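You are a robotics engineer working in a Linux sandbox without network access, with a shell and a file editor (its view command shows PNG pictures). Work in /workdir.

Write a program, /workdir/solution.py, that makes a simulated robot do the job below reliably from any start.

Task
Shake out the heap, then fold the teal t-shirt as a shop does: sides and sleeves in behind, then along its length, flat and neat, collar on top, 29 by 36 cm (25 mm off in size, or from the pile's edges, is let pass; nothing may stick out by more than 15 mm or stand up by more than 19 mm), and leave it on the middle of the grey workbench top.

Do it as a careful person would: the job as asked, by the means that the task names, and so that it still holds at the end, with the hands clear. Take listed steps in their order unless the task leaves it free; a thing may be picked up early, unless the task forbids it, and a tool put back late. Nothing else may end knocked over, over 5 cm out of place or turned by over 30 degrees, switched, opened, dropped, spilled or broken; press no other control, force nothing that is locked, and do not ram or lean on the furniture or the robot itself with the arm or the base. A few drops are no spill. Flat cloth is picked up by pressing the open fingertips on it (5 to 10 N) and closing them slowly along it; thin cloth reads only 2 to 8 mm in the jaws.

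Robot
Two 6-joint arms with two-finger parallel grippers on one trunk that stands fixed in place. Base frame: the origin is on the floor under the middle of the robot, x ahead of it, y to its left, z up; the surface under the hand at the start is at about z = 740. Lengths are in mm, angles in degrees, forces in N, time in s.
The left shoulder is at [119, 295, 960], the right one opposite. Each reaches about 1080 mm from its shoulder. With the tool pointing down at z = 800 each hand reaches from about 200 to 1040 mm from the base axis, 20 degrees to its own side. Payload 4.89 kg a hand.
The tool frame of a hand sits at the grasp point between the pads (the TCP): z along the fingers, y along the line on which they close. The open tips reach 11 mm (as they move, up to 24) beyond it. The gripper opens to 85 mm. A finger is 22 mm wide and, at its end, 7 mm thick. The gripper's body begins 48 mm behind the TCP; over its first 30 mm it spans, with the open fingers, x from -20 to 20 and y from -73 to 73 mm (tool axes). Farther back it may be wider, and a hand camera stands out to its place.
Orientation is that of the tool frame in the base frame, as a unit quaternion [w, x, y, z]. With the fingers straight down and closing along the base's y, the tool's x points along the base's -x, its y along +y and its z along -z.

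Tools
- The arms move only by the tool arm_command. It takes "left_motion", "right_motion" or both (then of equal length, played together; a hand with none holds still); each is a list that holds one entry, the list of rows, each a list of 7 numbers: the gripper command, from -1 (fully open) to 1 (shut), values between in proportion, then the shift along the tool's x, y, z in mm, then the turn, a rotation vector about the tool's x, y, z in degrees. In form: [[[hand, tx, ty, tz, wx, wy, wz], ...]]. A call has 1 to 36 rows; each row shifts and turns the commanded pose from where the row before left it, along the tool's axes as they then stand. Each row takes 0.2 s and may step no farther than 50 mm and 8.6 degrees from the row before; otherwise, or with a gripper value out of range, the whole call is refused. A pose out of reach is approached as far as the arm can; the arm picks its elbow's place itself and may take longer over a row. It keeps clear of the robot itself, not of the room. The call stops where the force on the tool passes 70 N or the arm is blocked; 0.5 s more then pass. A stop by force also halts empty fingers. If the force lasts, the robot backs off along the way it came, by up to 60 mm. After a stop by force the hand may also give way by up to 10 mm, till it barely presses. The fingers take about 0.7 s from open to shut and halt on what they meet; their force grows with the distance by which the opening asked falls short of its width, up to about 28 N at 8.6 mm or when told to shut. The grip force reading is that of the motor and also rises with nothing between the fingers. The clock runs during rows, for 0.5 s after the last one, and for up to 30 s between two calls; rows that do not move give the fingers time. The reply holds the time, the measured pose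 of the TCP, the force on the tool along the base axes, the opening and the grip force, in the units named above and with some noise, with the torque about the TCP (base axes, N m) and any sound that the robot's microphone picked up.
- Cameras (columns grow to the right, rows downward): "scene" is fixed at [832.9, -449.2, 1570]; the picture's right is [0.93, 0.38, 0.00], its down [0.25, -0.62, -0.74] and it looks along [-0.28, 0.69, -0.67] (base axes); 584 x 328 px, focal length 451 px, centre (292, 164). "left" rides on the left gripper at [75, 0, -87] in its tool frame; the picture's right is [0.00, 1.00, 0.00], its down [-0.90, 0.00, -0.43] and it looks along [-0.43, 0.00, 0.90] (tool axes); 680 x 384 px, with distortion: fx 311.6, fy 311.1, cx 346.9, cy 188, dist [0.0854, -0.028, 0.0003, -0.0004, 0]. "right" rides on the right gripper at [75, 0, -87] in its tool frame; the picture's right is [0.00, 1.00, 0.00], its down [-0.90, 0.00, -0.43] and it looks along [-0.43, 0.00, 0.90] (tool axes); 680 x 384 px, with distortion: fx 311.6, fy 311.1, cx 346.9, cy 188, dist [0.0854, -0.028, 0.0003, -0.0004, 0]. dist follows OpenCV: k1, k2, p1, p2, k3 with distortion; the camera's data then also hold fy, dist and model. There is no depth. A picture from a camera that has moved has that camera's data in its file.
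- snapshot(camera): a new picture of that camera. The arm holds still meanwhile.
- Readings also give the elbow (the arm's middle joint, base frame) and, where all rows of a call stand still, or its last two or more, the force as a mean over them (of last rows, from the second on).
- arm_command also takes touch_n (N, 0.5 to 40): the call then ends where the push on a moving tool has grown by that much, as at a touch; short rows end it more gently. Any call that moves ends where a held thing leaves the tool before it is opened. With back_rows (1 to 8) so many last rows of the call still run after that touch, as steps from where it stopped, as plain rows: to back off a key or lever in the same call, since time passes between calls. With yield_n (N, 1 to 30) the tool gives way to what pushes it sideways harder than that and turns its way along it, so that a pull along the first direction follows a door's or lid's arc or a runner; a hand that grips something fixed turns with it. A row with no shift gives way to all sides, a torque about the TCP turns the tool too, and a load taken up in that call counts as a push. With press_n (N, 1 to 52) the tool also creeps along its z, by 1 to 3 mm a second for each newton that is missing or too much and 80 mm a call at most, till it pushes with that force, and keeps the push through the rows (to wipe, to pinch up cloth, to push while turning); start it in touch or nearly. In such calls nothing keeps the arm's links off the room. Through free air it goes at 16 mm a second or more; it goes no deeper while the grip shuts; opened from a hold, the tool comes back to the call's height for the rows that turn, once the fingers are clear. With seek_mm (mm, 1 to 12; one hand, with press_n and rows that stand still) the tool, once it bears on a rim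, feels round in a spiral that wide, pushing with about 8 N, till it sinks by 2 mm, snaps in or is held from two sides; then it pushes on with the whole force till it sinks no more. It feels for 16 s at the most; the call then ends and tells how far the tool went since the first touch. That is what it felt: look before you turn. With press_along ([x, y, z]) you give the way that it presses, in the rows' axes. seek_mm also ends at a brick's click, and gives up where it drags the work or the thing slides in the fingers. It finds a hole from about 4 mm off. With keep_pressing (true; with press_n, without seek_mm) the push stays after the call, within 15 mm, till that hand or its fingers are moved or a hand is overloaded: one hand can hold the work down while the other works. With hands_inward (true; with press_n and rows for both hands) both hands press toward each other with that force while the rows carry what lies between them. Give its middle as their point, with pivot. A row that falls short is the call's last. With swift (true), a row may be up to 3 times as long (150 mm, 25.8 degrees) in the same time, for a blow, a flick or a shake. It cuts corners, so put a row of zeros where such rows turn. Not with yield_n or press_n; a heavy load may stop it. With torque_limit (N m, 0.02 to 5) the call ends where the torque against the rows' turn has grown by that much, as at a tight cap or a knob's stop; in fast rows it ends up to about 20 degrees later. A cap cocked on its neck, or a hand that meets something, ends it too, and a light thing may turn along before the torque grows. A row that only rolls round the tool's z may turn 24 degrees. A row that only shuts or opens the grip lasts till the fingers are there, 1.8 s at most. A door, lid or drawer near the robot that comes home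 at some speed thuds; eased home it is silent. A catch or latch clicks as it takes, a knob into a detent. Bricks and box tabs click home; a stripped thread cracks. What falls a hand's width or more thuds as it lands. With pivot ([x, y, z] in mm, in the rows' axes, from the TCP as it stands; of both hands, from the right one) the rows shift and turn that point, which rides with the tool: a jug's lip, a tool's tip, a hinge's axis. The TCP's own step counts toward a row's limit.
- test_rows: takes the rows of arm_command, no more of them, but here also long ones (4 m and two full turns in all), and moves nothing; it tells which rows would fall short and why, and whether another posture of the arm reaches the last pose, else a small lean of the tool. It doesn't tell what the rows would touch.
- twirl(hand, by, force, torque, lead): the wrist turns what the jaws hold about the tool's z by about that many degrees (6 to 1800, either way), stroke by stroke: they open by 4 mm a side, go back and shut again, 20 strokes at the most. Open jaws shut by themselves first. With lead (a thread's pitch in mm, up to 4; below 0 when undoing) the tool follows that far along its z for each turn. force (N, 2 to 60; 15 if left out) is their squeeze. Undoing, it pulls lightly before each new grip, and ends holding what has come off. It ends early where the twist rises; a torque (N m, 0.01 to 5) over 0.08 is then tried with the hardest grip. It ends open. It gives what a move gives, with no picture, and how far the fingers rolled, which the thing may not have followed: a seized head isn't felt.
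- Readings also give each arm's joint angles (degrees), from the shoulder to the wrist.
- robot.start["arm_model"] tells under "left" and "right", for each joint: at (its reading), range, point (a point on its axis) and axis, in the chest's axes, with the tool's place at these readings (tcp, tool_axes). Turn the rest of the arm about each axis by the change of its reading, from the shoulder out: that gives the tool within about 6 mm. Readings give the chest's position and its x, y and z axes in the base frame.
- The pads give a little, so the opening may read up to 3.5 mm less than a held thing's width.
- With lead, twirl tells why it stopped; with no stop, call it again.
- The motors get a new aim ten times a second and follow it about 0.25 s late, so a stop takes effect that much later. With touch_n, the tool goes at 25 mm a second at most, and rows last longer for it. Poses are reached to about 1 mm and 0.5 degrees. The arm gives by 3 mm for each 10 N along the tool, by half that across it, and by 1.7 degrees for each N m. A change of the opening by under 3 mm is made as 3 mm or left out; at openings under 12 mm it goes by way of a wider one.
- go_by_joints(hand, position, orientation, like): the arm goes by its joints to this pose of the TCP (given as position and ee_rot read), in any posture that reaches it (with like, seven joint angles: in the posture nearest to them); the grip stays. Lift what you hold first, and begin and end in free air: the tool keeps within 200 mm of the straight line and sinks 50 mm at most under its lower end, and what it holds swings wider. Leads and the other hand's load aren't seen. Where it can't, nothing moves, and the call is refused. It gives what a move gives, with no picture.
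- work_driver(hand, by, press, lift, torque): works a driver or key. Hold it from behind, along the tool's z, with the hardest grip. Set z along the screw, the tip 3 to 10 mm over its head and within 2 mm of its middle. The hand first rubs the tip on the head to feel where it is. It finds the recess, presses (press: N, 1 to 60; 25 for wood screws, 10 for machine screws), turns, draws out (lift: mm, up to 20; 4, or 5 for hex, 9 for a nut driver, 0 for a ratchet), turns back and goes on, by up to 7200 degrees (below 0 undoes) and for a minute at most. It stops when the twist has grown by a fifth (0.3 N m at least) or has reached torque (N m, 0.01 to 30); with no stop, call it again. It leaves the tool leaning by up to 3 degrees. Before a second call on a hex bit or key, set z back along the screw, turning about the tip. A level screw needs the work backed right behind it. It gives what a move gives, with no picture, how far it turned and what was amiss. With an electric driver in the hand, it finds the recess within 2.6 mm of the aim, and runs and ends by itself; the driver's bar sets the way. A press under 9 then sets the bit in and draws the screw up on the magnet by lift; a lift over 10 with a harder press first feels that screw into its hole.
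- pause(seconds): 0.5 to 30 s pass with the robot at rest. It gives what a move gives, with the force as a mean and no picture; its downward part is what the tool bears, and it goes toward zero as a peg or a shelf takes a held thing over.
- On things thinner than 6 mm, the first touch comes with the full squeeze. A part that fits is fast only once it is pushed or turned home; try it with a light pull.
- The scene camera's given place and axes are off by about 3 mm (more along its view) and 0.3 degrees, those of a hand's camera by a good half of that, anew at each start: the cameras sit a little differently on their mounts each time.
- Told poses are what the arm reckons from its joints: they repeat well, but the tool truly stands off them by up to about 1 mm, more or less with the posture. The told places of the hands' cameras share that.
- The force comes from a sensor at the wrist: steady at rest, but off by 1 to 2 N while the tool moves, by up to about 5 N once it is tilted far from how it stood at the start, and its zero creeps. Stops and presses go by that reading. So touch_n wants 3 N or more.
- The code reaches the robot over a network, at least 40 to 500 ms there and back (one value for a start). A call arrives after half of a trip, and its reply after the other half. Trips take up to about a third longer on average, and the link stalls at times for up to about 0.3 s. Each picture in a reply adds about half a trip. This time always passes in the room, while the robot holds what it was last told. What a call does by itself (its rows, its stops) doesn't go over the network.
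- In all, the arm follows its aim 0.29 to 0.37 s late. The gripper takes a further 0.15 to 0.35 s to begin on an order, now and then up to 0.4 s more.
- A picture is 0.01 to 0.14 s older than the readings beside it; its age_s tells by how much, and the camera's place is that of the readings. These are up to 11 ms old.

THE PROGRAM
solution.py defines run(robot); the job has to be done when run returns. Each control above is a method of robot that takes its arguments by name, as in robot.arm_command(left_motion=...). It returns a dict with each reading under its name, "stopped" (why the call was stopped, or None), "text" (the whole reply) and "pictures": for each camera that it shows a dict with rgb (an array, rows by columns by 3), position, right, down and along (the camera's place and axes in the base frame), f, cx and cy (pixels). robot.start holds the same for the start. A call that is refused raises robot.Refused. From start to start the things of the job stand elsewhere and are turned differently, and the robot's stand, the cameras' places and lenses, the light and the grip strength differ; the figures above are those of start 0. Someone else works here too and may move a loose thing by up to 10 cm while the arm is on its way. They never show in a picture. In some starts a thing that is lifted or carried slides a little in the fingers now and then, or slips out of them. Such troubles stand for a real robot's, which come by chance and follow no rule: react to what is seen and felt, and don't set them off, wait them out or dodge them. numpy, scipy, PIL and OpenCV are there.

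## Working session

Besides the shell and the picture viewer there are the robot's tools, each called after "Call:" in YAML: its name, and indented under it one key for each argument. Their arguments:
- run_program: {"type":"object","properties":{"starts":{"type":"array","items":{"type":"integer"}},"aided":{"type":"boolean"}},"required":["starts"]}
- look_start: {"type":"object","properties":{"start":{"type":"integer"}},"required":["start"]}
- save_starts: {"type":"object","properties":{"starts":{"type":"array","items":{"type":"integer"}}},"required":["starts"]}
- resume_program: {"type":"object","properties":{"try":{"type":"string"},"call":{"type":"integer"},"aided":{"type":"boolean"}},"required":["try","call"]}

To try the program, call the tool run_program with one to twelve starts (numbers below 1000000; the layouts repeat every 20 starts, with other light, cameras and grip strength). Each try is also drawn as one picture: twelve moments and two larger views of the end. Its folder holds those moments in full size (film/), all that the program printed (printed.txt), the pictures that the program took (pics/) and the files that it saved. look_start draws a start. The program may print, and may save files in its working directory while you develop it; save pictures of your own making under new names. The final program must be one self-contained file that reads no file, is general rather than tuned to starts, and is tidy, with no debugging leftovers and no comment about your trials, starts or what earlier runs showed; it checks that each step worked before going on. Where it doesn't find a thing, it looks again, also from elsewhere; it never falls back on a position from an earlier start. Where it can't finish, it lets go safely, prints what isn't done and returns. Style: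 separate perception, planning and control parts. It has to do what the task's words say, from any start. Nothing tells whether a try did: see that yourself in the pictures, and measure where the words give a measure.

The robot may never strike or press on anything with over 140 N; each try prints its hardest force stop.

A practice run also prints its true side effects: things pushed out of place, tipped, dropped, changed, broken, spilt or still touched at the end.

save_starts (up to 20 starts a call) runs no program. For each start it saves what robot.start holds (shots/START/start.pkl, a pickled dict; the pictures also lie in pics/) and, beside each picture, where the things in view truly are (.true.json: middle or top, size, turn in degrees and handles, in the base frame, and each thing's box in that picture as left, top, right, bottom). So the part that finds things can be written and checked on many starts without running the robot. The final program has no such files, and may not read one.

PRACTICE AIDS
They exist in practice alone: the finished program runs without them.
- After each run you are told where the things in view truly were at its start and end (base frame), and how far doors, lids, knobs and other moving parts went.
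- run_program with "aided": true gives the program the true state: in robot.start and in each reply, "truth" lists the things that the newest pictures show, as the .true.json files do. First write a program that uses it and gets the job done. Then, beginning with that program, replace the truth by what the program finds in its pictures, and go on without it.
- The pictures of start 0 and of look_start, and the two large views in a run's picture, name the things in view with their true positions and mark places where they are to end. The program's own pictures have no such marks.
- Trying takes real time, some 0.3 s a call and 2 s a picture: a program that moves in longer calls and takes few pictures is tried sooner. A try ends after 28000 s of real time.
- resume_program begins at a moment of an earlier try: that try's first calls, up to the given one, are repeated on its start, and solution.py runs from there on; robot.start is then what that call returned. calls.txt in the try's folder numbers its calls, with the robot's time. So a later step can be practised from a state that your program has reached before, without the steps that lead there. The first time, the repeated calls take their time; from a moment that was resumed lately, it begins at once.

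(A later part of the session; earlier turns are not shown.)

```bash
cd /workdir/dev; ls -la . parts; wc -l parts/*.py e3.py; cat e3.py
```

```text
.:
total 148
drwxr-xr-x 4 agent agent  4096 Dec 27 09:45 .
drwxr-xr-x 7 agent agent  4096 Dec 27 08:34 ..
drwxr-xr-x 2 agent agent  4096 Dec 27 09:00 __pycache__
-rw-r--r-- 1 agent agent   403 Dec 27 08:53 build.py
-rw-r--r-- 1 agent agent  2016 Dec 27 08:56 devlog.py
-rw-r--r-- 1 agent agent   554 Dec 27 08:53 e1.py
-rw-r--r-- 1 agent agent  6807 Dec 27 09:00 e2.py
-rw-r--r-- 1 agent agent 13217 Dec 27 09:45 e3.py
-rw-r--r-- 1 agent agent  1996 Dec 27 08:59 fake.py
-rw-r--r-- 1 agent agent  1447 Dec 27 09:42 fitshow.py
-rw-r--r-- 1 agent agent  4091 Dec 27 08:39 lib0.py
-rw-r--r-- 1 agent agent  1700 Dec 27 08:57 load.py
-rw-r--r-- 1 agent agent   891 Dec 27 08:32 mont.py
drwxr-xr-x 2 agent agent  4096 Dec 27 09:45 parts
-rw-r--r-- 1 agent agent   852 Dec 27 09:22 show.py
-rw-r--r-- 1 agent agent 38596 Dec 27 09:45 sol.py
-rw-r--r-- 1 agent agent  1342 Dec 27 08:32 t1.py
-rw-r--r-- 1 agent agent   693 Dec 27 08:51 t2.py
-rw-r--r-- 1 agent agent   918 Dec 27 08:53 t3.py
-rw-r--r-- 1 agent agent  1147 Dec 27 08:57 t4.py
-rw-r--r-- 1 agent agent   579 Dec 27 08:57 t5.py
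-rw-r--r-- 1 agent agent   417 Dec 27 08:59 t6.py
-rw-r--r-- 1 agent agent   237 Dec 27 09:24 t7.py
-rw-r--r-- 1 agent agent  1991 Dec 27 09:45 t8.py

parts:
total 56
drwxr-xr-x 2 agent agent 4096 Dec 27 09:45 .
drwxr-xr-x 4 agent agent 4096 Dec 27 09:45 ..
-rw-r--r-- 1 agent agent 5309 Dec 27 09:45 a_geometry.py
-rw-r--r-- 1 agent agent 7518 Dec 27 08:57 b_view.py
-rw-r--r-- 1 agent agent 3723 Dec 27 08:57 c_bench.py
-rw-r--r-- 1 agent agent 1215 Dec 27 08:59 d_tips.py
-rw-r--r-- 1 agent agent 6481 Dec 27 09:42 e_shirt.py
-rw-r--r-- 1 agent agent 3807 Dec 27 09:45 k_poses.py
-rw-r--r-- 1 agent agent 6733 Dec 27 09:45 l_plan.py
-rw-r--r-- 1 agent agent 3810 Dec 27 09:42 m_control.py
  133 parts/a_geometry.py
  153 parts/b_view.py
   70 parts/c_bench.py
   25 parts/d_tips.py
  119 parts/e_shirt.py
   87 parts/k_poses.py
  143 parts/l_plan.py
   76 parts/m_control.py
  197 e3.py
 1003 total
from devlog import log
import os,re
START=int(re.findall(r'\d+',os.getcwd())[-1]) if 'start' in os.getcwd() else 0
class Slipped(Exception): pass
class Job:
    def __init__(s,robot):
        s.robot=robot; s.rig=Rig(robot); s.arms=s.rig.arms; s.npinch=START
    def survey(s):
        rig=s.rig; balls=robot_balls(rig.arms,rig.readings)
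        guess=(rig.pose('left')[:2]+rig.pose('right')[:2])/2+vec(150,0)
        views=[]
        for cam,p in s.robot.start['pictures'].items():
            rig.gains[cam]=View(p,balls).grey_gains(guess,740); views.append(View(p,balls,rig.gains[cam]))
        c=GRID[PlanView(views,780).cloth()].mean(0)
        rig.move({**{h:camera_pose(rig.arms[h],vec(c[0]-110,c[1]+dy,1400),vec(c[0]+20,c[1]+dy,740),180) for h,dy in(('left',250),('right',-230))},'speed':130})
        views=[rig.view(cam) for cam in('left','right','scene')]
        plan=PlanView(views,740); s.bench=b=find_bench(plan,c); b.things=find_things(views,b)
        pickle.dump((b.near,b.far,b.right,b.left,b.top,b.things,rig.gains),open('bench.pkl','wb'))
        log('bench',np.round([b.near,b.far,b.right,b.left]),b.free_from())
        return Layout(PlanView(views,750),b)
    def look(s):
        rig,b=s.rig,s.bench; y=(b.free_from()+b.left)/2
        rig.move({**{h:camera_pose(rig.arms[h],vec(b.near+230,y+dy,1400),vec(b.near+340,y+dy,740),180) for h,dy in(('left',180),('right',-230))},'speed':140})
        l=Layout(PlanView([rig.view(cam) for cam in(*HANDS,'scene')],b.top+5),b)
        log('LOOK share %.2f score %.0f rival %.0f angle %.0f print %.0f'%(l.share,l.score,l.rival,l.placement.angle,l.print),' '.join('%s %.1f/%.1f'%(k,l.matched[k,-1],l.matched[k,1]) for k in PATTERN))
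        return l
    def yaws(s): return {h:float(np.clip(s.rig.pose(h)[5],-70,100)) for h in HANDS}
    def holding(s,hands):
        lost=[h for h in hands if s.rig.width(h)<1.5]
        if lost: raise Slipped(str(lost))
    def pinch(s,spots,opening=45,other={},skew=90,near_yaw=None,above=4):
        rig,b=s.rig,s.bench
        poses={h:pinch_pose(s.arms[h],vec(*p.point,b.top),p.closing,opening,70 if near_yaw is None else near_yaw,skew) for h,p in spots.items()}
        if any(p is None for p in poses.values()): raise Slipped('unreachable pinch')
        s.npinch+=1; scheme=s.npinch%2
        log('pinch scheme',scheme,{h:p.round().tolist() for h,p in poses.items()})
        rig.move({**{h:[*raised(p,70),opening] for h,p in poses.items()},**other,'speed':140},{**{h:raised(p,above+12) for h,p in poses.items()},'speed':60},{h:raised(p,above) for h,p in poses.items()})
        for _ in range(3):
            if all(rig.force(h)[2]>2.5 for h in poses): break
            rig.move({**{h:raised(rig.pose(h),-0.5) for h in poses},'rows':2},press_n=7)
        rise=tip_depth(0)-tip_depth(opening); P={h:rig.pose(h) for h in poses}
        legs=[{**{h:raised(P[h],-0.4) for h in P},'rows':2}]
        if scheme: legs.append({**{h:[*raised(P[h],rise*0.7),22] for h in P},'rows':2,'ease':True})
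        legs+=[{**{h:[*raised(P[h],rise),0] for h in P},'rows':4}]
        rig.move(*legs,press_n=7)
        s.holding(poses)
    def release(s,hands,opening=40):
        rig=s.rig; P={h:rig.pose(h) for h in hands}
        rig.move({**{h:[*raised(p,3),opening] for h,p in P.items()},'rows':4},{**{h:raised(p,40) for h,p in P.items()},'rows':2},{**{h:[*air_poses(s.arms,{h:p[:3]+vec(0,0,130)},{h:p[5]},norm(p[3:5]))[h],OPEN] for h,p in P.items()},'rows':2})
    def line(s,x,z,ys,yaws,least=0):
        return air_poses(s.arms,{h:vec(x,ys[h],z) for h in HANDS},yaws,least)
    def lift(s,hands,h=60):
        return {**{k:raised(s.rig.pose(k),h) for k in hands},'speed':60}
    def shake_out(s,spot):
        rig,b=s.rig,s.bench; R=s.arms['right']
        one=lambda p,yaw,least=0:air_poses(s.arms,{'left':p},{'left':yaw},least)['left']
        s.pinch({'left':spot},other=air_poses(s.arms,{'right':vec(450,b.free_from()-250,1150)},{'right':120}),above=6)
        T=vec(max(b.near+170,500),b.free_from()+190)
        here=rig.pose('left'); yaw=float(np.clip(here[5],-90,90))
        top=one(vec(*T,1640),yaw,40); mid=one(vec(*((T+here[:2])/2),1150),(yaw+here[5])/2,10)
        eye=camera_pose(R,vec(T[0]-80,T[1]-450,1180),vec(*T,1000),90)
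        low=raised(top,-220)
        rig.move(s.lift(['left'],50),{'left':mid,'speed':120},{'left':top,'right':eye,'speed':130},*[{'left':p,'speed':140} for p in(low,top,low,top)],{'left':top,'rows':2})
        s.holding(['left'])
        z=lowest_height(rig.view('right'),top[:2]); hand=rig.pose('left')[:3]
        length=hand[2]-(z if z is not None else 1100); log('hang length',length,'z',z)
        start=one(vec(*T,min(b.top+length,hand[2])),yaw,20)
        end=one(vec(T[0],T[1]+min(520,length),max(b.top+100,b.top+length-420)),yaw,10)
        eye=camera_pose(R,vec(T[0]-60,T[1]-120,b.top+400),vec(T[0],T[1]+20,b.top),90)
        rig.move({'left':start,'speed':100},{'left':end,'right':eye,'speed':80})
        plan=PlanView([rig.view('right')],b.top+6)
        s.pinch({'right':tip_spot(plan.cloth()&b.area(),vec(0,-1))},above=5)
        s.spread(length-90)
    def stretch(s,x,z,middle,gap,yaws):
        rig=s.rig
        rig.move(s.lift(HANDS,70),{**s.line(x,z,{'left':middle+gap/2,'right':middle-gap/2},yaws,20),'speed':120})
        s.holding(HANDS)
        for k in range(3):
            P={h:rig.pose(h) for h in HANDS}
            if rig.move({**air_poses(s.arms,{h:p[:3]+vec(0,80*s.arms[h].side,0) for h,p in P.items()},yaws,20),'speed':5},touch_n=4.5): break
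        s.holding(HANDS)
        gap=rig.pose('left')[1]-rig.pose('right')[1]-5; log('taut',gap)
        return gap
    def spread(s,gap):
        rig,b=s.rig,s.bench; yaws=s.yaws(); middle=(b.free_from()+b.left)/2
        gap=s.stretch(480,1420,min(middle,330),gap,yaws)
        ys={'left':middle+gap/2,'right':middle-gap/2}
        hi,lo=s.line(480,1540,ys,yaws,30),s.line(480,1380,ys,yaws,30)
        rig.move(*[{**p,'speed':140} for p in(hi,lo,hi,lo,hi)],{**hi,'rows':1},{**s.line(b.near+480,1480,ys,yaws,30),'speed':145},{**s.line(b.near+480,1300,ys,yaws,20),'speed':145},{**s.line(b.near+250,950,ys,yaws),'speed':145},{**s.line(max(b.near+60,360),b.top+45,ys,yaws),'speed':80})
        s.release(HANDS)
    def farthest(s,y,yaw,most=32):
        for x in range(1100,400,-5):
            if air_pose(s.arms['right'],vec(x,y,s.bench.top+35),yaw,most=most) is not None: return x
    def change_hands(s):
        rig,b=s.rig,s.bench; y=b.free_from()+75; yaws=s.yaws()
        gap=norm(rig.pose('left')[:2]-rig.pose('right')[:2])
        xn=max(b.near+60,400); xf=min(xn+min(gap-40,420),s.farthest(y,0,20))
        ym=min(300,y+200); hi=b.top+520
        at=lambda l,r,yaw:air_poses(s.arms,{'left':vec(*l),'right':vec(*r)},yaw)
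        turned={h:float(np.clip(yaws[h]+60,-60,130)) for h in HANDS}
        rig.move(s.lift(HANDS),{**at((xn+60,ym+200,hi),(xn+160,ym-200,hi),yaws),'speed':130},{**at((xn,ym,hi),(xf-30,ym-40,hi),turned),'speed':130},{**at((xn,y,b.top+45),(xf,y,b.top+45),turned),'speed':100})
        s.release(HANDS)
        l=s.look()
        spots={h:tip_spot(l.mask&(np.linalg.norm(GRID-(x,y),axis=-1)<110),d) for h,x,d in(('right',xn,vec(-0.5,-1)),('left',xf,vec(0.5,-1)))}
        s.pinch(spots)
        return gap
    def turn_over(s,layout,hold):
        rig,b=s.rig,s.bench
        beyond_r,beyond_l,depth=overhangs(layout.placement,hold.collar,hold.hem)
        log('HOLD',hold.swap,hold.exact,layout.placement.own(hold.collar.point).round(),layout.placement.own(hold.hem.point).round(),'face up',layout.face_up,'over',round(beyond_r),round(beyond_l),round(depth))
        s.pinch(dict(zip(HANDS[::1 if hold.swap else -1],(hold.collar,hold.hem))))
        gap=norm(hold.collar.point-hold.hem.point)
        if hold.swap: s.change_hands()
        yaws=s.yaws(); yr=b.free_from()+beyond_r+5
        xf=min(max(b.near+depth+8,255+depth+45),s.farthest(yr,yaws['right']))
        xs=max(255,min(xf-depth-70,b.near-30),b.near-90)
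        z0=b.top+depth+60
        gap=s.stretch(max(xs,400),z0,yr+gap/2,gap-(8 if hold.exact else 50),yaws)
        ys={'right':yr,'left':yr+gap}
        hi,lo=s.line(max(xs,400),z0+130,ys,yaws,10),s.line(max(xs,400),z0-10,ys,yaws,10)
        z1=b.top+min(depth+25,xf-xs-20)
        slack={'right':yr+2,'left':yr+gap-4}
        rig.move(*[{**p,'speed':140} for p in(hi,lo,hi,lo)],{**s.line(xs,z0,ys,yaws),'speed':50},{**s.line(xs,z1,ys,yaws),'speed':80},{**s.line((xs+xf)/2,(z1+b.top+50)/2,ys,yaws),'speed':100},{**s.line(xf-40,b.top+60,ys,yaws),'speed':100},{**s.line(xf,b.top+36,slack,yaws),'speed':25})
        s.holding(HANDS); s.release(HANDS,30)
    def fold_side(s,layout):
        rig,b=s.rig,s.bench; p=layout.placement
        far=np.median([-FOLD_U-(layout.edge_along(p.at(-FOLD_U,v),-p.axes[0],60) or 0) for v in range(60,600,60)])
        uf=far+PILE_WIDTH; log('far edge',[layout.edge_along(p.at(-FOLD_U,v),-p.axes[0],60) for v in range(60,600,60)],'fold at',uf)
        cuff=CUFF_TIP+unit(CUFF_LOW-CUFF_TIP)*45+left_of(unit(CUFF_TIP-CUFF_LOW))*20
        while p.at(*cuff)[0]<b.near+28: cuff=cuff+vec(-4,0)
        own={'right':cuff,'left':vec(HALF_WIDTH-18,22)}
        s.pinch({h:Spot(p.at(*q),p.angle+90) for h,q in own.items()},opening=40)
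        yaws={h:rig.pose(h)[5] for h in HANDS}; legs=[]
        for a in np.radians([25,50,75,100,125,150,170,180]):
            pts={}
            for h,(u,v) in own.items():
                r=u-uf-4
                pts[h]=vec(*p.at(uf+4+r*np.cos(a)*(1 if a<2 else 0.98),v),b.top+30+(8 if h=='right' else 2)*a/np.pi+0.62*r*np.sin(a))
            legs.append({**air_poses(s.arms,pts,yaws),'speed':45})
        rig.move(*legs); s.holding(HANDS); s.release(HANDS,30)
    def fold_length(s,layout,before):
        rig,b=s.rig,s.bench
        keep=np.abs(before.own(layout.points)[:,0])<125
        p=before.refined(layout.points[keep],layout.normals[keep],(12,9))
        edges={k:[layout.edge_along(p.at(k*FOLD_U,v),k*p.axes[0],70) for v in range(30,620,60)] for k in(-1,1)}; log('edges',edges)
        mid=np.median([(a-c)/2 for a,c in zip(edges[1],edges[-1]) if a is not None and c is not None] or [0])
        own={'right':vec(mid+108,shoulder_height(108)-26),'left':vec(mid-108,shoulder_height(108)-26)}
        s.pinch({h:Spot(p.at(*q),p.angle) for h,q in own.items()},opening=48,near_yaw=0,skew=45)
        yaws={h:rig.pose(h)[5] for h in HANDS}; v0=own['left'][1]
        target=vec(b.near+360,b.middle[1]-25); D=float(p.own(target)[1]-106)
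        high=START%2==0; H=290 if high else 125; short=175 if high else 35
        def at(v,z,lean=0):
            P={h:air_pose(s.arms[h],vec(*p.at(q[0],v),b.top+z),yaws[h],p.up*lean) for h,q in own.items()}
            if any(q is None for q in P.values()): P=air_poses(s.arms,{h:vec(*p.at(q[0],v),b.top+z) for h,q in own.items()},yaws)
            log('  at',round(v),z,{h:q.round().tolist() for h,q in P.items()},'clear',round(clearance(s.arms,P)))
            return P
        log('LENGTH high',high,'D',D)
        rig.move({**at(v0-10,70),'speed':40},{**at(v0,130),'speed':40},{**at(v0+D-short,H),'speed':40})
        for cam in('scene','left','right'): view=rig.view(cam); plan=PlanView([view],b.top+6) if cam=='scene' else plan
        sh=s.robot.shirt(); m=plan.cloth()
        q=p.own(GRID[m]); q=q[np.abs(q[:,0]-mid)<110]; seen=np.percentile(q[:,1],0.3) if len(q) else None
        hem=float(np.mean(p.own(np.array(sh['own_corners'])[:2,:2])[:,1])-10) if sh else D
        log('hem seen',seen,'truth',hem)
        end=hem+586-v0
        if high: rig.move({**at(hem+290,H),'speed':45})
        else: rig.move({**at(hem+330,H),'speed':45})
        rig.view('scene')
        rig.move({**at(end+110,130 if high else 105,10),'speed':45},{**at(end+20,62,20),'speed':40},{**at(end,46,25),'speed':20})
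        rig.view('scene')
        s.release(HANDS,35)
    def run(s):
        layout=s.survey(); ready=False; tries=0
        for rnd in range(9):
            try:
                log('ROUND',rnd)
                if ready and layout.known and not layout.face_up and layout.side_is_flat(1): break
                ready=False
                hold=choose_side_hold(layout,s.arms) if layout.known and rnd else None
                tips=choose_tips(layout,s.arms) if hold is None and layout.share>0.36 and rnd else None
                if hold: s.turn_over(layout,hold); ready=hold.exact and layout.face_up
                elif tips: log('TIPS'); s.pinch(tips); s.spread(norm(tips['left'].point-tips['right'].point)-40)
                else: s.shake_out(choose_tip(layout,s.arms,tries)); tries+=1
            except Slipped as e:
                log('SLIPPED',e); tries+=1; b=s.bench
                held=[h for h in HANDS if s.rig.width(h)>1.5 and s.rig.jaws[h]<5]
                if held:
                    s.rig.move({**air_poses(s.arms,{h:vec(b.near+150,np.clip(s.rig.pose(h)[1],b.free_from()+80,b.left-100),b.top+50) for h in held},s.yaws()),'speed':100})
                s.release(HANDS)
            layout=s.look()
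        else: return print('not ready')
        s.fold_side(layout); before=layout.placement
        layout=s.look()
        s.fold_length(layout,before)
        s.look()
import pickle
def run(robot):
    Job(Logged(robot)).run()
```

```bash
cd /workdir/dev; cat parts/a_geometry.py parts/b_view.py parts/k_poses.py
```

```text
from collections import namedtuple

import cv2
import numpy as np
from scipy import ndimage, spatial
from scipy.spatial.transform import Rotation

HANDS = ("left", "right")
OPEN, SHUT = 85.0, 0.0
CAMERA_AT = np.array([75.0, 0.0, -87.0])
CAMERA_PITCH = 25.5


# =============================================================================
# Geometry and kinematics
# =============================================================================
# A pose is [x, y, z, lean_x, lean_y, yaw]: the TCP, the horizontal way in which
# the fingers lean from straight down (its length is the angle) and the turn
# about the vertical. At yaw 0 the jaws close along y, camera towards the robot.

def vec(*values):
    return np.array(values, float)


def norm(v):
    return float(np.linalg.norm(v))


def unit(v):
    return np.asarray(v, float) / max(norm(v), 1e-9)


def heading(degrees):
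    return vec(np.cos(np.radians(degrees)), np.sin(np.radians(degrees)))


def bearing(v):
    return float(np.degrees(np.arctan2(v[1], v[0])))


def wrap(angle, period=360.0):
    return (angle + period / 2) % period - period / 2


def left_of(v):
    return vec(-v[1], v[0])


def cross(a, b):
    return vec(a[1] * b[2] - a[2] * b[1], a[2] * b[0] - a[0] * b[2], a[0] * b[1] - a[1] * b[0])


def turn(rotvec_degrees):
    return cv2.Rodrigues(np.radians(np.asarray(rotvec_degrees, float)))[0]


def tool_axes(pose):
    return turn([pose[4], -pose[3], 0]) @ turn([0, 0, pose[5]]) @ np.diag([-1.0, 1.0, -1.0])


def lean_and_yaw(axes):
    z = axes[:, 2]
    lean = unit(z[:2]) * np.degrees(np.arccos(np.clip(-z[2], -1, 1)))
    upright = turn([lean[1], -lean[0], 0]).T @ axes
    return lean, bearing(-upright[:2, 0])


def tip_depth(opening):
    """How far the fingertips reach beyond the TCP at this opening."""
    return float(np.sqrt(57.15 ** 2 - (opening / 2 - 5.4) ** 2) - 32.9)


class Arm:
    """The kinematics of one arm, from the robot's own model of it."""

    def __init__(self, hand, model, chest):
        self.side = 1.0 if hand == "left" else -1.0
        self.at = np.array(model["at"], float)
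        self.points = np.array(model["point"], float) + chest
        self.axes = np.array(model["axis"], float)
        self.tcp = np.array(model["tcp"], float) + chest
        self.base = self.points[0]
        p, across = self.points, self.axes[1]
        self.upper, self.fore = norm(cross(p[3] - p[1], across)), norm(cross(p[4] - p[3], across))
        self.span = self.upper + self.fore
        self.offset = abs((p[5] - p[0]) @ across)
        self.wrist = abs((p[6] - p[5]) @ self.axes[5])
        self.tool = norm(self.tcp - p[5] - self.axes[5] * ((p[6] - p[5]) @ self.axes[5]))

    def azimuth(self, point):
        """The bearing of the arm's plane when its wrist stands over this point."""
        d = np.asarray(point[:2]) - self.base[:2]
        return bearing(d) + self.side * np.degrees(np.arcsin(min(1.0, self.offset / norm(d))))

    def links(self, pose):
        """The two wrist centres and the roll joint's angle at this pose."""
        axes = tool_axes(pose)
        outer = pose[:3] - self.tool * axes[:, 2]
        azimuth = self.azimuth(outer)
        across = vec(*heading(azimuth + 90), 0)
        forward = unit(cross(axes[:, 2], across))
        inner = outer - self.wrist * forward + self.side * self.offset * across
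        roll = np.degrees(np.arctan2(axes[:, 0] @ cross(axes[:, 2], forward), -axes[:, 0] @ forward))
        return inner, outer, roll + 360 * round((pose[5] - azimuth - roll) / 360), abs(axes[:, 2] @ across)

    def reaches(self, pose, spare=12.0):
        inner, outer, roll, skew = self.links(pose)
        return (215 < norm(inner - self.base) < self.span - spare and abs(roll) < 171 and skew < 0.93
                and norm((outer - self.base)[:2]) > 290)

    def chain(self, pose):
        """Points along the arm at this pose: shoulder, elbow (both sides), wrists, knuckle, TCP, camera."""
        inner, outer = self.links(pose)[:2]
        axes, across = tool_axes(pose), vec(*heading(self.azimuth(outer) + 90), 0)
        far = min(norm(inner - self.base), self.span - 1)
        ahead = unit(inner - self.base)
        along = (far ** 2 + self.upper ** 2 - self.fore ** 2) / (2 * far)
        elbow = self.base + ahead * along + cross(ahead, across) * np.sqrt(max(self.upper ** 2 - along ** 2, 0))
        aside = -self.side * self.offset * across
        return np.array([self.base + aside, elbow + aside, elbow, inner, inner + aside, outer,
                         pose[:3] - 70 * axes[:, 2], pose[:3] + axes @ CAMERA_AT])

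    def skeleton(self, angles):
        """Points along the arm, from its base to the TCP, at these joint angles."""
        points, axes = np.vstack([self.points, self.tcp]), self.axes.copy()
        for i, change in enumerate(np.array(angles) - self.at):
            rotation = turn(axes[i] * change)
            points[i + 1:] = (points[i + 1:] - points[i]) @ rotation.T + points[i]
            axes[i + 1:] = axes[i + 1:] @ rotation.T
        across = axes[1]
        elbow = points[3] + across * ((points[1] - points[3]) @ across)
        knuckle = points[5] + axes[5] * ((points[6] - points[5]) @ axes[5])
        return np.array([points[0], points[1], elbow, points[3], points[4], points[5], knuckle, points[7]])


# =============================================================================
# Perception: pictures and the plan view made from them
# =============================================================================

CELL = 2.5
MAP_X, MAP_Y = np.arange(1450, 50, -CELL), np.arange(1150, -750, -CELL)
GRID = np.stack(np.meshgrid(MAP_X, MAP_Y, indexing="ij"), -1)


def to_cell(points):
    """Base (x, y) to the plan view's (column, row)."""
    return (vec(MAP_X[0], MAP_Y[0]) - np.asarray(points)[..., :2])[..., ::-1] / CELL


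def to_base(cells):
    return vec(MAP_X[0], MAP_Y[0]) - np.asarray(cells, float)[..., ::-1] * CELL


def sample(image, points):
    cells = to_cell(points)
    return ndimage.map_coordinates(np.asarray(image, np.float32), [cells[..., 1], cells[..., 0]], order=1)


def disc(radius):
    size = 2 * int(round(radius / CELL)) + 1
    return cv2.getStructuringElement(cv2.MORPH_ELLIPSE, (size, size))


def morph(mask, operation, radius):
    return cv2.morphologyEx(mask.astype(np.uint8), operation, disc(radius)) > 0


def largest_blob(mask):
    count, labels, stats, _ = cv2.connectedComponentsWithStats(mask.astype(np.uint8))
    return labels == 1 + np.argmax(stats[1:, cv2.CC_STAT_AREA]) if count > 1 else mask > 0


def filled(polygon):
    mask = np.zeros(GRID.shape[:2], np.uint8)
    cv2.fillPoly(mask, [np.round(to_cell(polygon) * 8).astype(np.int32)], 1, shift=3)
    return mask > 0


class View:
    """One picture with its camera, and which of its pixels the robot hides."""

    def __init__(self, picture, balls, gains=(1.0, 1.0, 1.0)):
        self.rgb = np.asarray(picture["rgb"], np.float32) * np.float32(gains)
        self.eye = np.array(picture["position"], float)
        self.axes = np.array([picture["right"], picture["down"], picture["along"]], float)
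        self.focal = vec(picture["f"], picture.get("fy", picture["f"]))
        self.centre = vec(picture["cx"], picture["cy"])
        self.dist = np.array(picture.get("dist", np.zeros(5)), float)
        self.on_hand = "dist" in picture
        self.free = self._free_pixels(balls)

    def project(self, points):
        d = (np.asarray(points, np.float32) - self.eye.astype(np.float32)) @ self.axes.T.astype(np.float32)
        x, y = d[..., 0] / np.maximum(d[..., 2], 1), d[..., 1] / np.maximum(d[..., 2], 1)
        k1, k2, p1, p2, k3 = self.dist.tolist()
        r2 = np.minimum(x * x + y * y, 2.0)
        gain = 1 + r2 * (k1 + r2 * (k2 + r2 * k3))
        u = x * gain + 2 * p1 * x * y + p2 * (r2 + 2 * x * x)
        v = y * gain + 2 * p2 * x * y + p1 * (r2 + 2 * y * y)
        pixels = np.stack([u, v], -1) * self.focal + self.centre
        return np.where(((d[..., 2] > 1) & (r2 < 2.0))[..., None], pixels, -99).astype(np.float32)

    def rays(self, pixels):
        flat = ((np.asarray(pixels, float) - self.centre) / self.focal).reshape(-1, 1, 2)
        flat = cv2.undistortPoints(flat, np.eye(3), self.dist)[:, 0]
        rays = np.column_stack([flat, np.ones(len(flat))]) @ self.axes
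        return rays / np.linalg.norm(rays, axis=1, keepdims=True)

    def _free_pixels(self, balls):
        height, width = self.rgb.shape[:2]
        pixels = np.stack(np.meshgrid(np.arange(1.5, width, 4), np.arange(1.5, height, 4)), -1)
        towards = balls[:, :3] - self.eye
        distance = np.linalg.norm(towards, axis=1)
        apart = distance > balls[:, 3] + 15
        cosine = self.rays(pixels) @ (towards / distance[:, None])[apart].T
        hidden = (cosine > np.sqrt(1 - (balls[apart, 3] / distance[apart]) ** 2)).any(1)
        free = (~hidden).reshape(pixels.shape[:2]).astype(np.float32)
        return cv2.resize(free, (width, height)) > 0.9

    def grey_gains(self, centre, height):
        """The colour gains that make the bench top round this place look grey."""
        spots = GRID[::4, ::4][np.linalg.norm(GRID[::4, ::4] - centre, axis=-1) < 400]
        pixels = np.round(self.project(np.column_stack([spots, np.full(len(spots), height)]))).astype(int)
        pixels = pixels[((pixels >= 0) & (pixels < self.free.shape[::-1])).all(1)]
        pixels = pixels[self.free[pixels[:, 1], pixels[:, 0]]]
        colours = self.rgb[pixels[:, 1], pixels[:, 0]] + 1 if len(pixels) > 100 else self.rgb[self.free] + 1
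        return np.median(colours[:, 1:2] / colours, axis=0)

    def tealness(self):
        """Per pixel: about 0 on anything grey, about 1 on the shirt."""
        smooth = cv2.GaussianBlur(self.rgb, (0, 0), 0.7) + 4
        cool = np.minimum(smooth[..., 1], smooth[..., 2] + 10)
        tint = 1 - smooth[..., 0] / cool
        teal = tint[self.free & (cool > 50) & (tint > 0.28)]
        return tint / (np.median(teal) if len(teal) > 300 else 0.42)

    def plan(self, height):
        """Where each cell of the plan view at this height lies in the picture, and its weight."""
        points = np.dstack([GRID, np.full(GRID.shape[:2], height)]).astype(np.float32)
        pixels = self.project(points)
        border = cv2.distanceTransform(np.pad(self.free[1:-1, 1:-1], 1).astype(np.uint8), cv2.DIST_L2, 3)
        fade = cv2.remap(np.minimum(border / 12, 1), pixels, None, cv2.INTER_LINEAR)
        distance = np.linalg.norm(points - self.eye.astype(np.float32), axis=-1)
        sharpness = (self.focal[0] / distance) ** 2 * ((self.eye[2] - height) / distance) ** 3
        return pixels, (fade * sharpness * (1.0 if self.on_hand else 0.1)).astype(np.float32)


def robot_balls(arms, readings):
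    """Spheres (x, y, z, radius) that together cover both arms and grippers."""
    balls = []
    for hand, arm in arms.items():
        chain = arm.skeleton(readings[hand + "_joint angles"])
        for a, b, radius in zip(chain[:-2], chain[1:-1], (85, 75, 80, 62, 65, 65)):
            balls += [[*(a + (b - a) * t), radius] for t in np.linspace(0, 1, int(norm(b - a) / 40) + 2)]
        w, x, y, z = readings[hand + "_ee_rot"]
        axes, jaw = Rotation.from_quat([x, y, z, w]).as_matrix(), readings[hand + "_width"] / 2
        tip = tip_depth(2 * jaw)
        parts = [(0, 0, -190, 50), (0, 0, -150, 50), (0, 0, -110, 48), (75, 0, -95, 38), (40, 0, -120, 30)]
        for side in (-1, 1):
            parts += [(x, side * (jaw + 4), tip - back, 7.5) for x in (-7, 7) for back in (4, 12, 20, 28, 36)]
            parts += [(0, side * (jaw + out), tip - back, radius) for out, back, radius in
                      ((8, 22, 11), (12, 36, 14), (14, 50, 19), (28, 52, 17), (0, 60, 22), (30, 70, 22))]
        balls += [[*(readings[hand + "_position"] + axes @ part[:3]), part[3]] for part in np.array(parts)]
    return np.array(balls)


class PlanView:
    """Several views merged into one map of the bench top, seen from straight above."""

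    def __init__(self, views, height):
        self.views, self.height = views, height
        self.layers = [view.plan(height) for view in views]
        self.weight = sum(weight for _, weight in self.layers)
        self.seen = self.weight > 1e-4
        self.teal = self.merge([np.clip(view.tealness(), -0.3, 1.3) for view in views])

    def merge(self, images):
        total = 0
        for image, (pixels, weight) in zip(images, self.layers):
            flat = cv2.remap(np.asarray(image, np.float32), pixels, None, cv2.INTER_LINEAR)
            total = total + (flat.T * (weight / np.maximum(self.weight, 1e-9)).T).T
        return total

    def cloth(self):
        mask = morph(self.teal > 0.5, cv2.MORPH_OPEN, 3)
        return ndimage.binary_fill_holes(largest_blob(morph(mask, cv2.MORPH_CLOSE, 3)))


# =============================================================================
# Planning: poses that the arms can reach
# =============================================================================

class OutOfReach(Exception):
    pass


def raised(pose, height):
    return pose + vec(0, 0, height, 0, 0, 0)


def air_pose(arm, point, yaw, lean=(0.0, 0.0), most=110):
    """A pose at this point that leans as asked, or outwards or inwards from that as the reach demands."""
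    outwards = unit(np.asarray(point[:2]) - arm.base[:2])
    for extra in [*range(0, most + 1, 4), *range(-4, -61, -4)]:
        pose = vec(*point, *(outwards * extra + lean), yaw)
        if arm.reaches(pose, 16):
            return pose
    return None


def air_poses(arms, points, yaws, least=0.0):
    """Poses for the hands at these points, all drawn towards the robot by the same step until they are in reach."""
    shift = vec(0, 0, 0)
    for _ in range(80):
        poses = {hand: air_pose(arms[hand], point + shift, yaws[hand], least * unit((point - arms[hand].base)[:2]))
                 for hand, point in points.items()}
        stuck = [hand for hand, pose in poses.items() if pose is None]
        if not stuck:
            return poses
        arm = arms[stuck[0]]
        home = arm.base + vec(450, -arm.side * 100, 200) - points[stuck[0]] - shift
        shift += 10 * unit(home * (1, 1 if len(points) == 1 else 0.2, 1))
    raise OutOfReach("no pose within reach")


def clearance(arms, poses):
    """The smallest gap between the two arms at these poses."""
    clouds = []
    for hand in HANDS:
        chain, share = arms[hand].chain(poses[hand]), np.linspace(0, 1, 8)[:, None]
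        clouds.append(np.vstack([np.column_stack([a + (b - a) * share, np.full(8, radius)]) for a, b, radius in
                                 zip(chain[:-1], chain[1:], (60, 65, 48, 45, 45, 48, 35))]))
    gaps = spatial.distance.cdist(clouds[0][:, :3], clouds[1][:, :3]) - clouds[0][:, 3:] - clouds[1][:, 3]
    return float(gaps.min())


def camera_pose(arm, eye, target, yaw):
    """A pose from which the hand's camera looks at the target, from the eye or as near as the arm gets."""
    eye = np.array(eye, float)
    for _ in range(60):
        along = unit(target - eye)
        for twist in (0, -15, 15, -30, 30):
            top = vec(*-heading(yaw + twist), 0)
            top = unit(top - along * (top @ along))
            axes = np.column_stack([top, np.cross(along, top), along]) @ turn([0, CAMERA_PITCH, 0])
            lean, spin = lean_and_yaw(axes)
            pose = vec(*(eye - axes @ CAMERA_AT), *lean, yaw + wrap(spin - yaw))
            if arm.reaches(pose):
                return pose
        eye += 15 * unit(arm.base + vec(400, -arm.side * 150, 300) - eye)
    raise OutOfReach("no view within reach")


def tip_pose(point, lean, yaw, opening):
    """The pose that puts the lowest part of the fingertips at this point."""
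    pose = vec(*point, *lean, yaw)
    axes = tool_axes(pose)
    pose[:3] -= axes[:, 2] * tip_depth(opening)
    pose[2] += 11 * abs(axes[2, 0])
    return pose


def pinch_pose(arm, point, closing, opening, near_yaw, most_skew=90):
    """A pose with both fingertips on the point, closing as nearly along this bearing as the reach allows."""
    options = [(abs(skew) + abs(lean) + abs(yaw - near_yaw) / 10, lean, yaw)
               for skew in range(-most_skew, most_skew + 1, 15) for lean in range(-45, 36, 5)
               for yaw in wrap(closing - 90 + skew, 180) + vec(-180, 0, 180)]
    if norm(point[:2] - arm.base[:2]) < 1060:
        for _, lean, yaw in sorted(options):
            pose = tip_pose(point, heading(yaw) * lean, yaw, opening)
            if arm.reaches(pose) and arm.reaches(raised(pose, 70)):
                return pose
    return None
```

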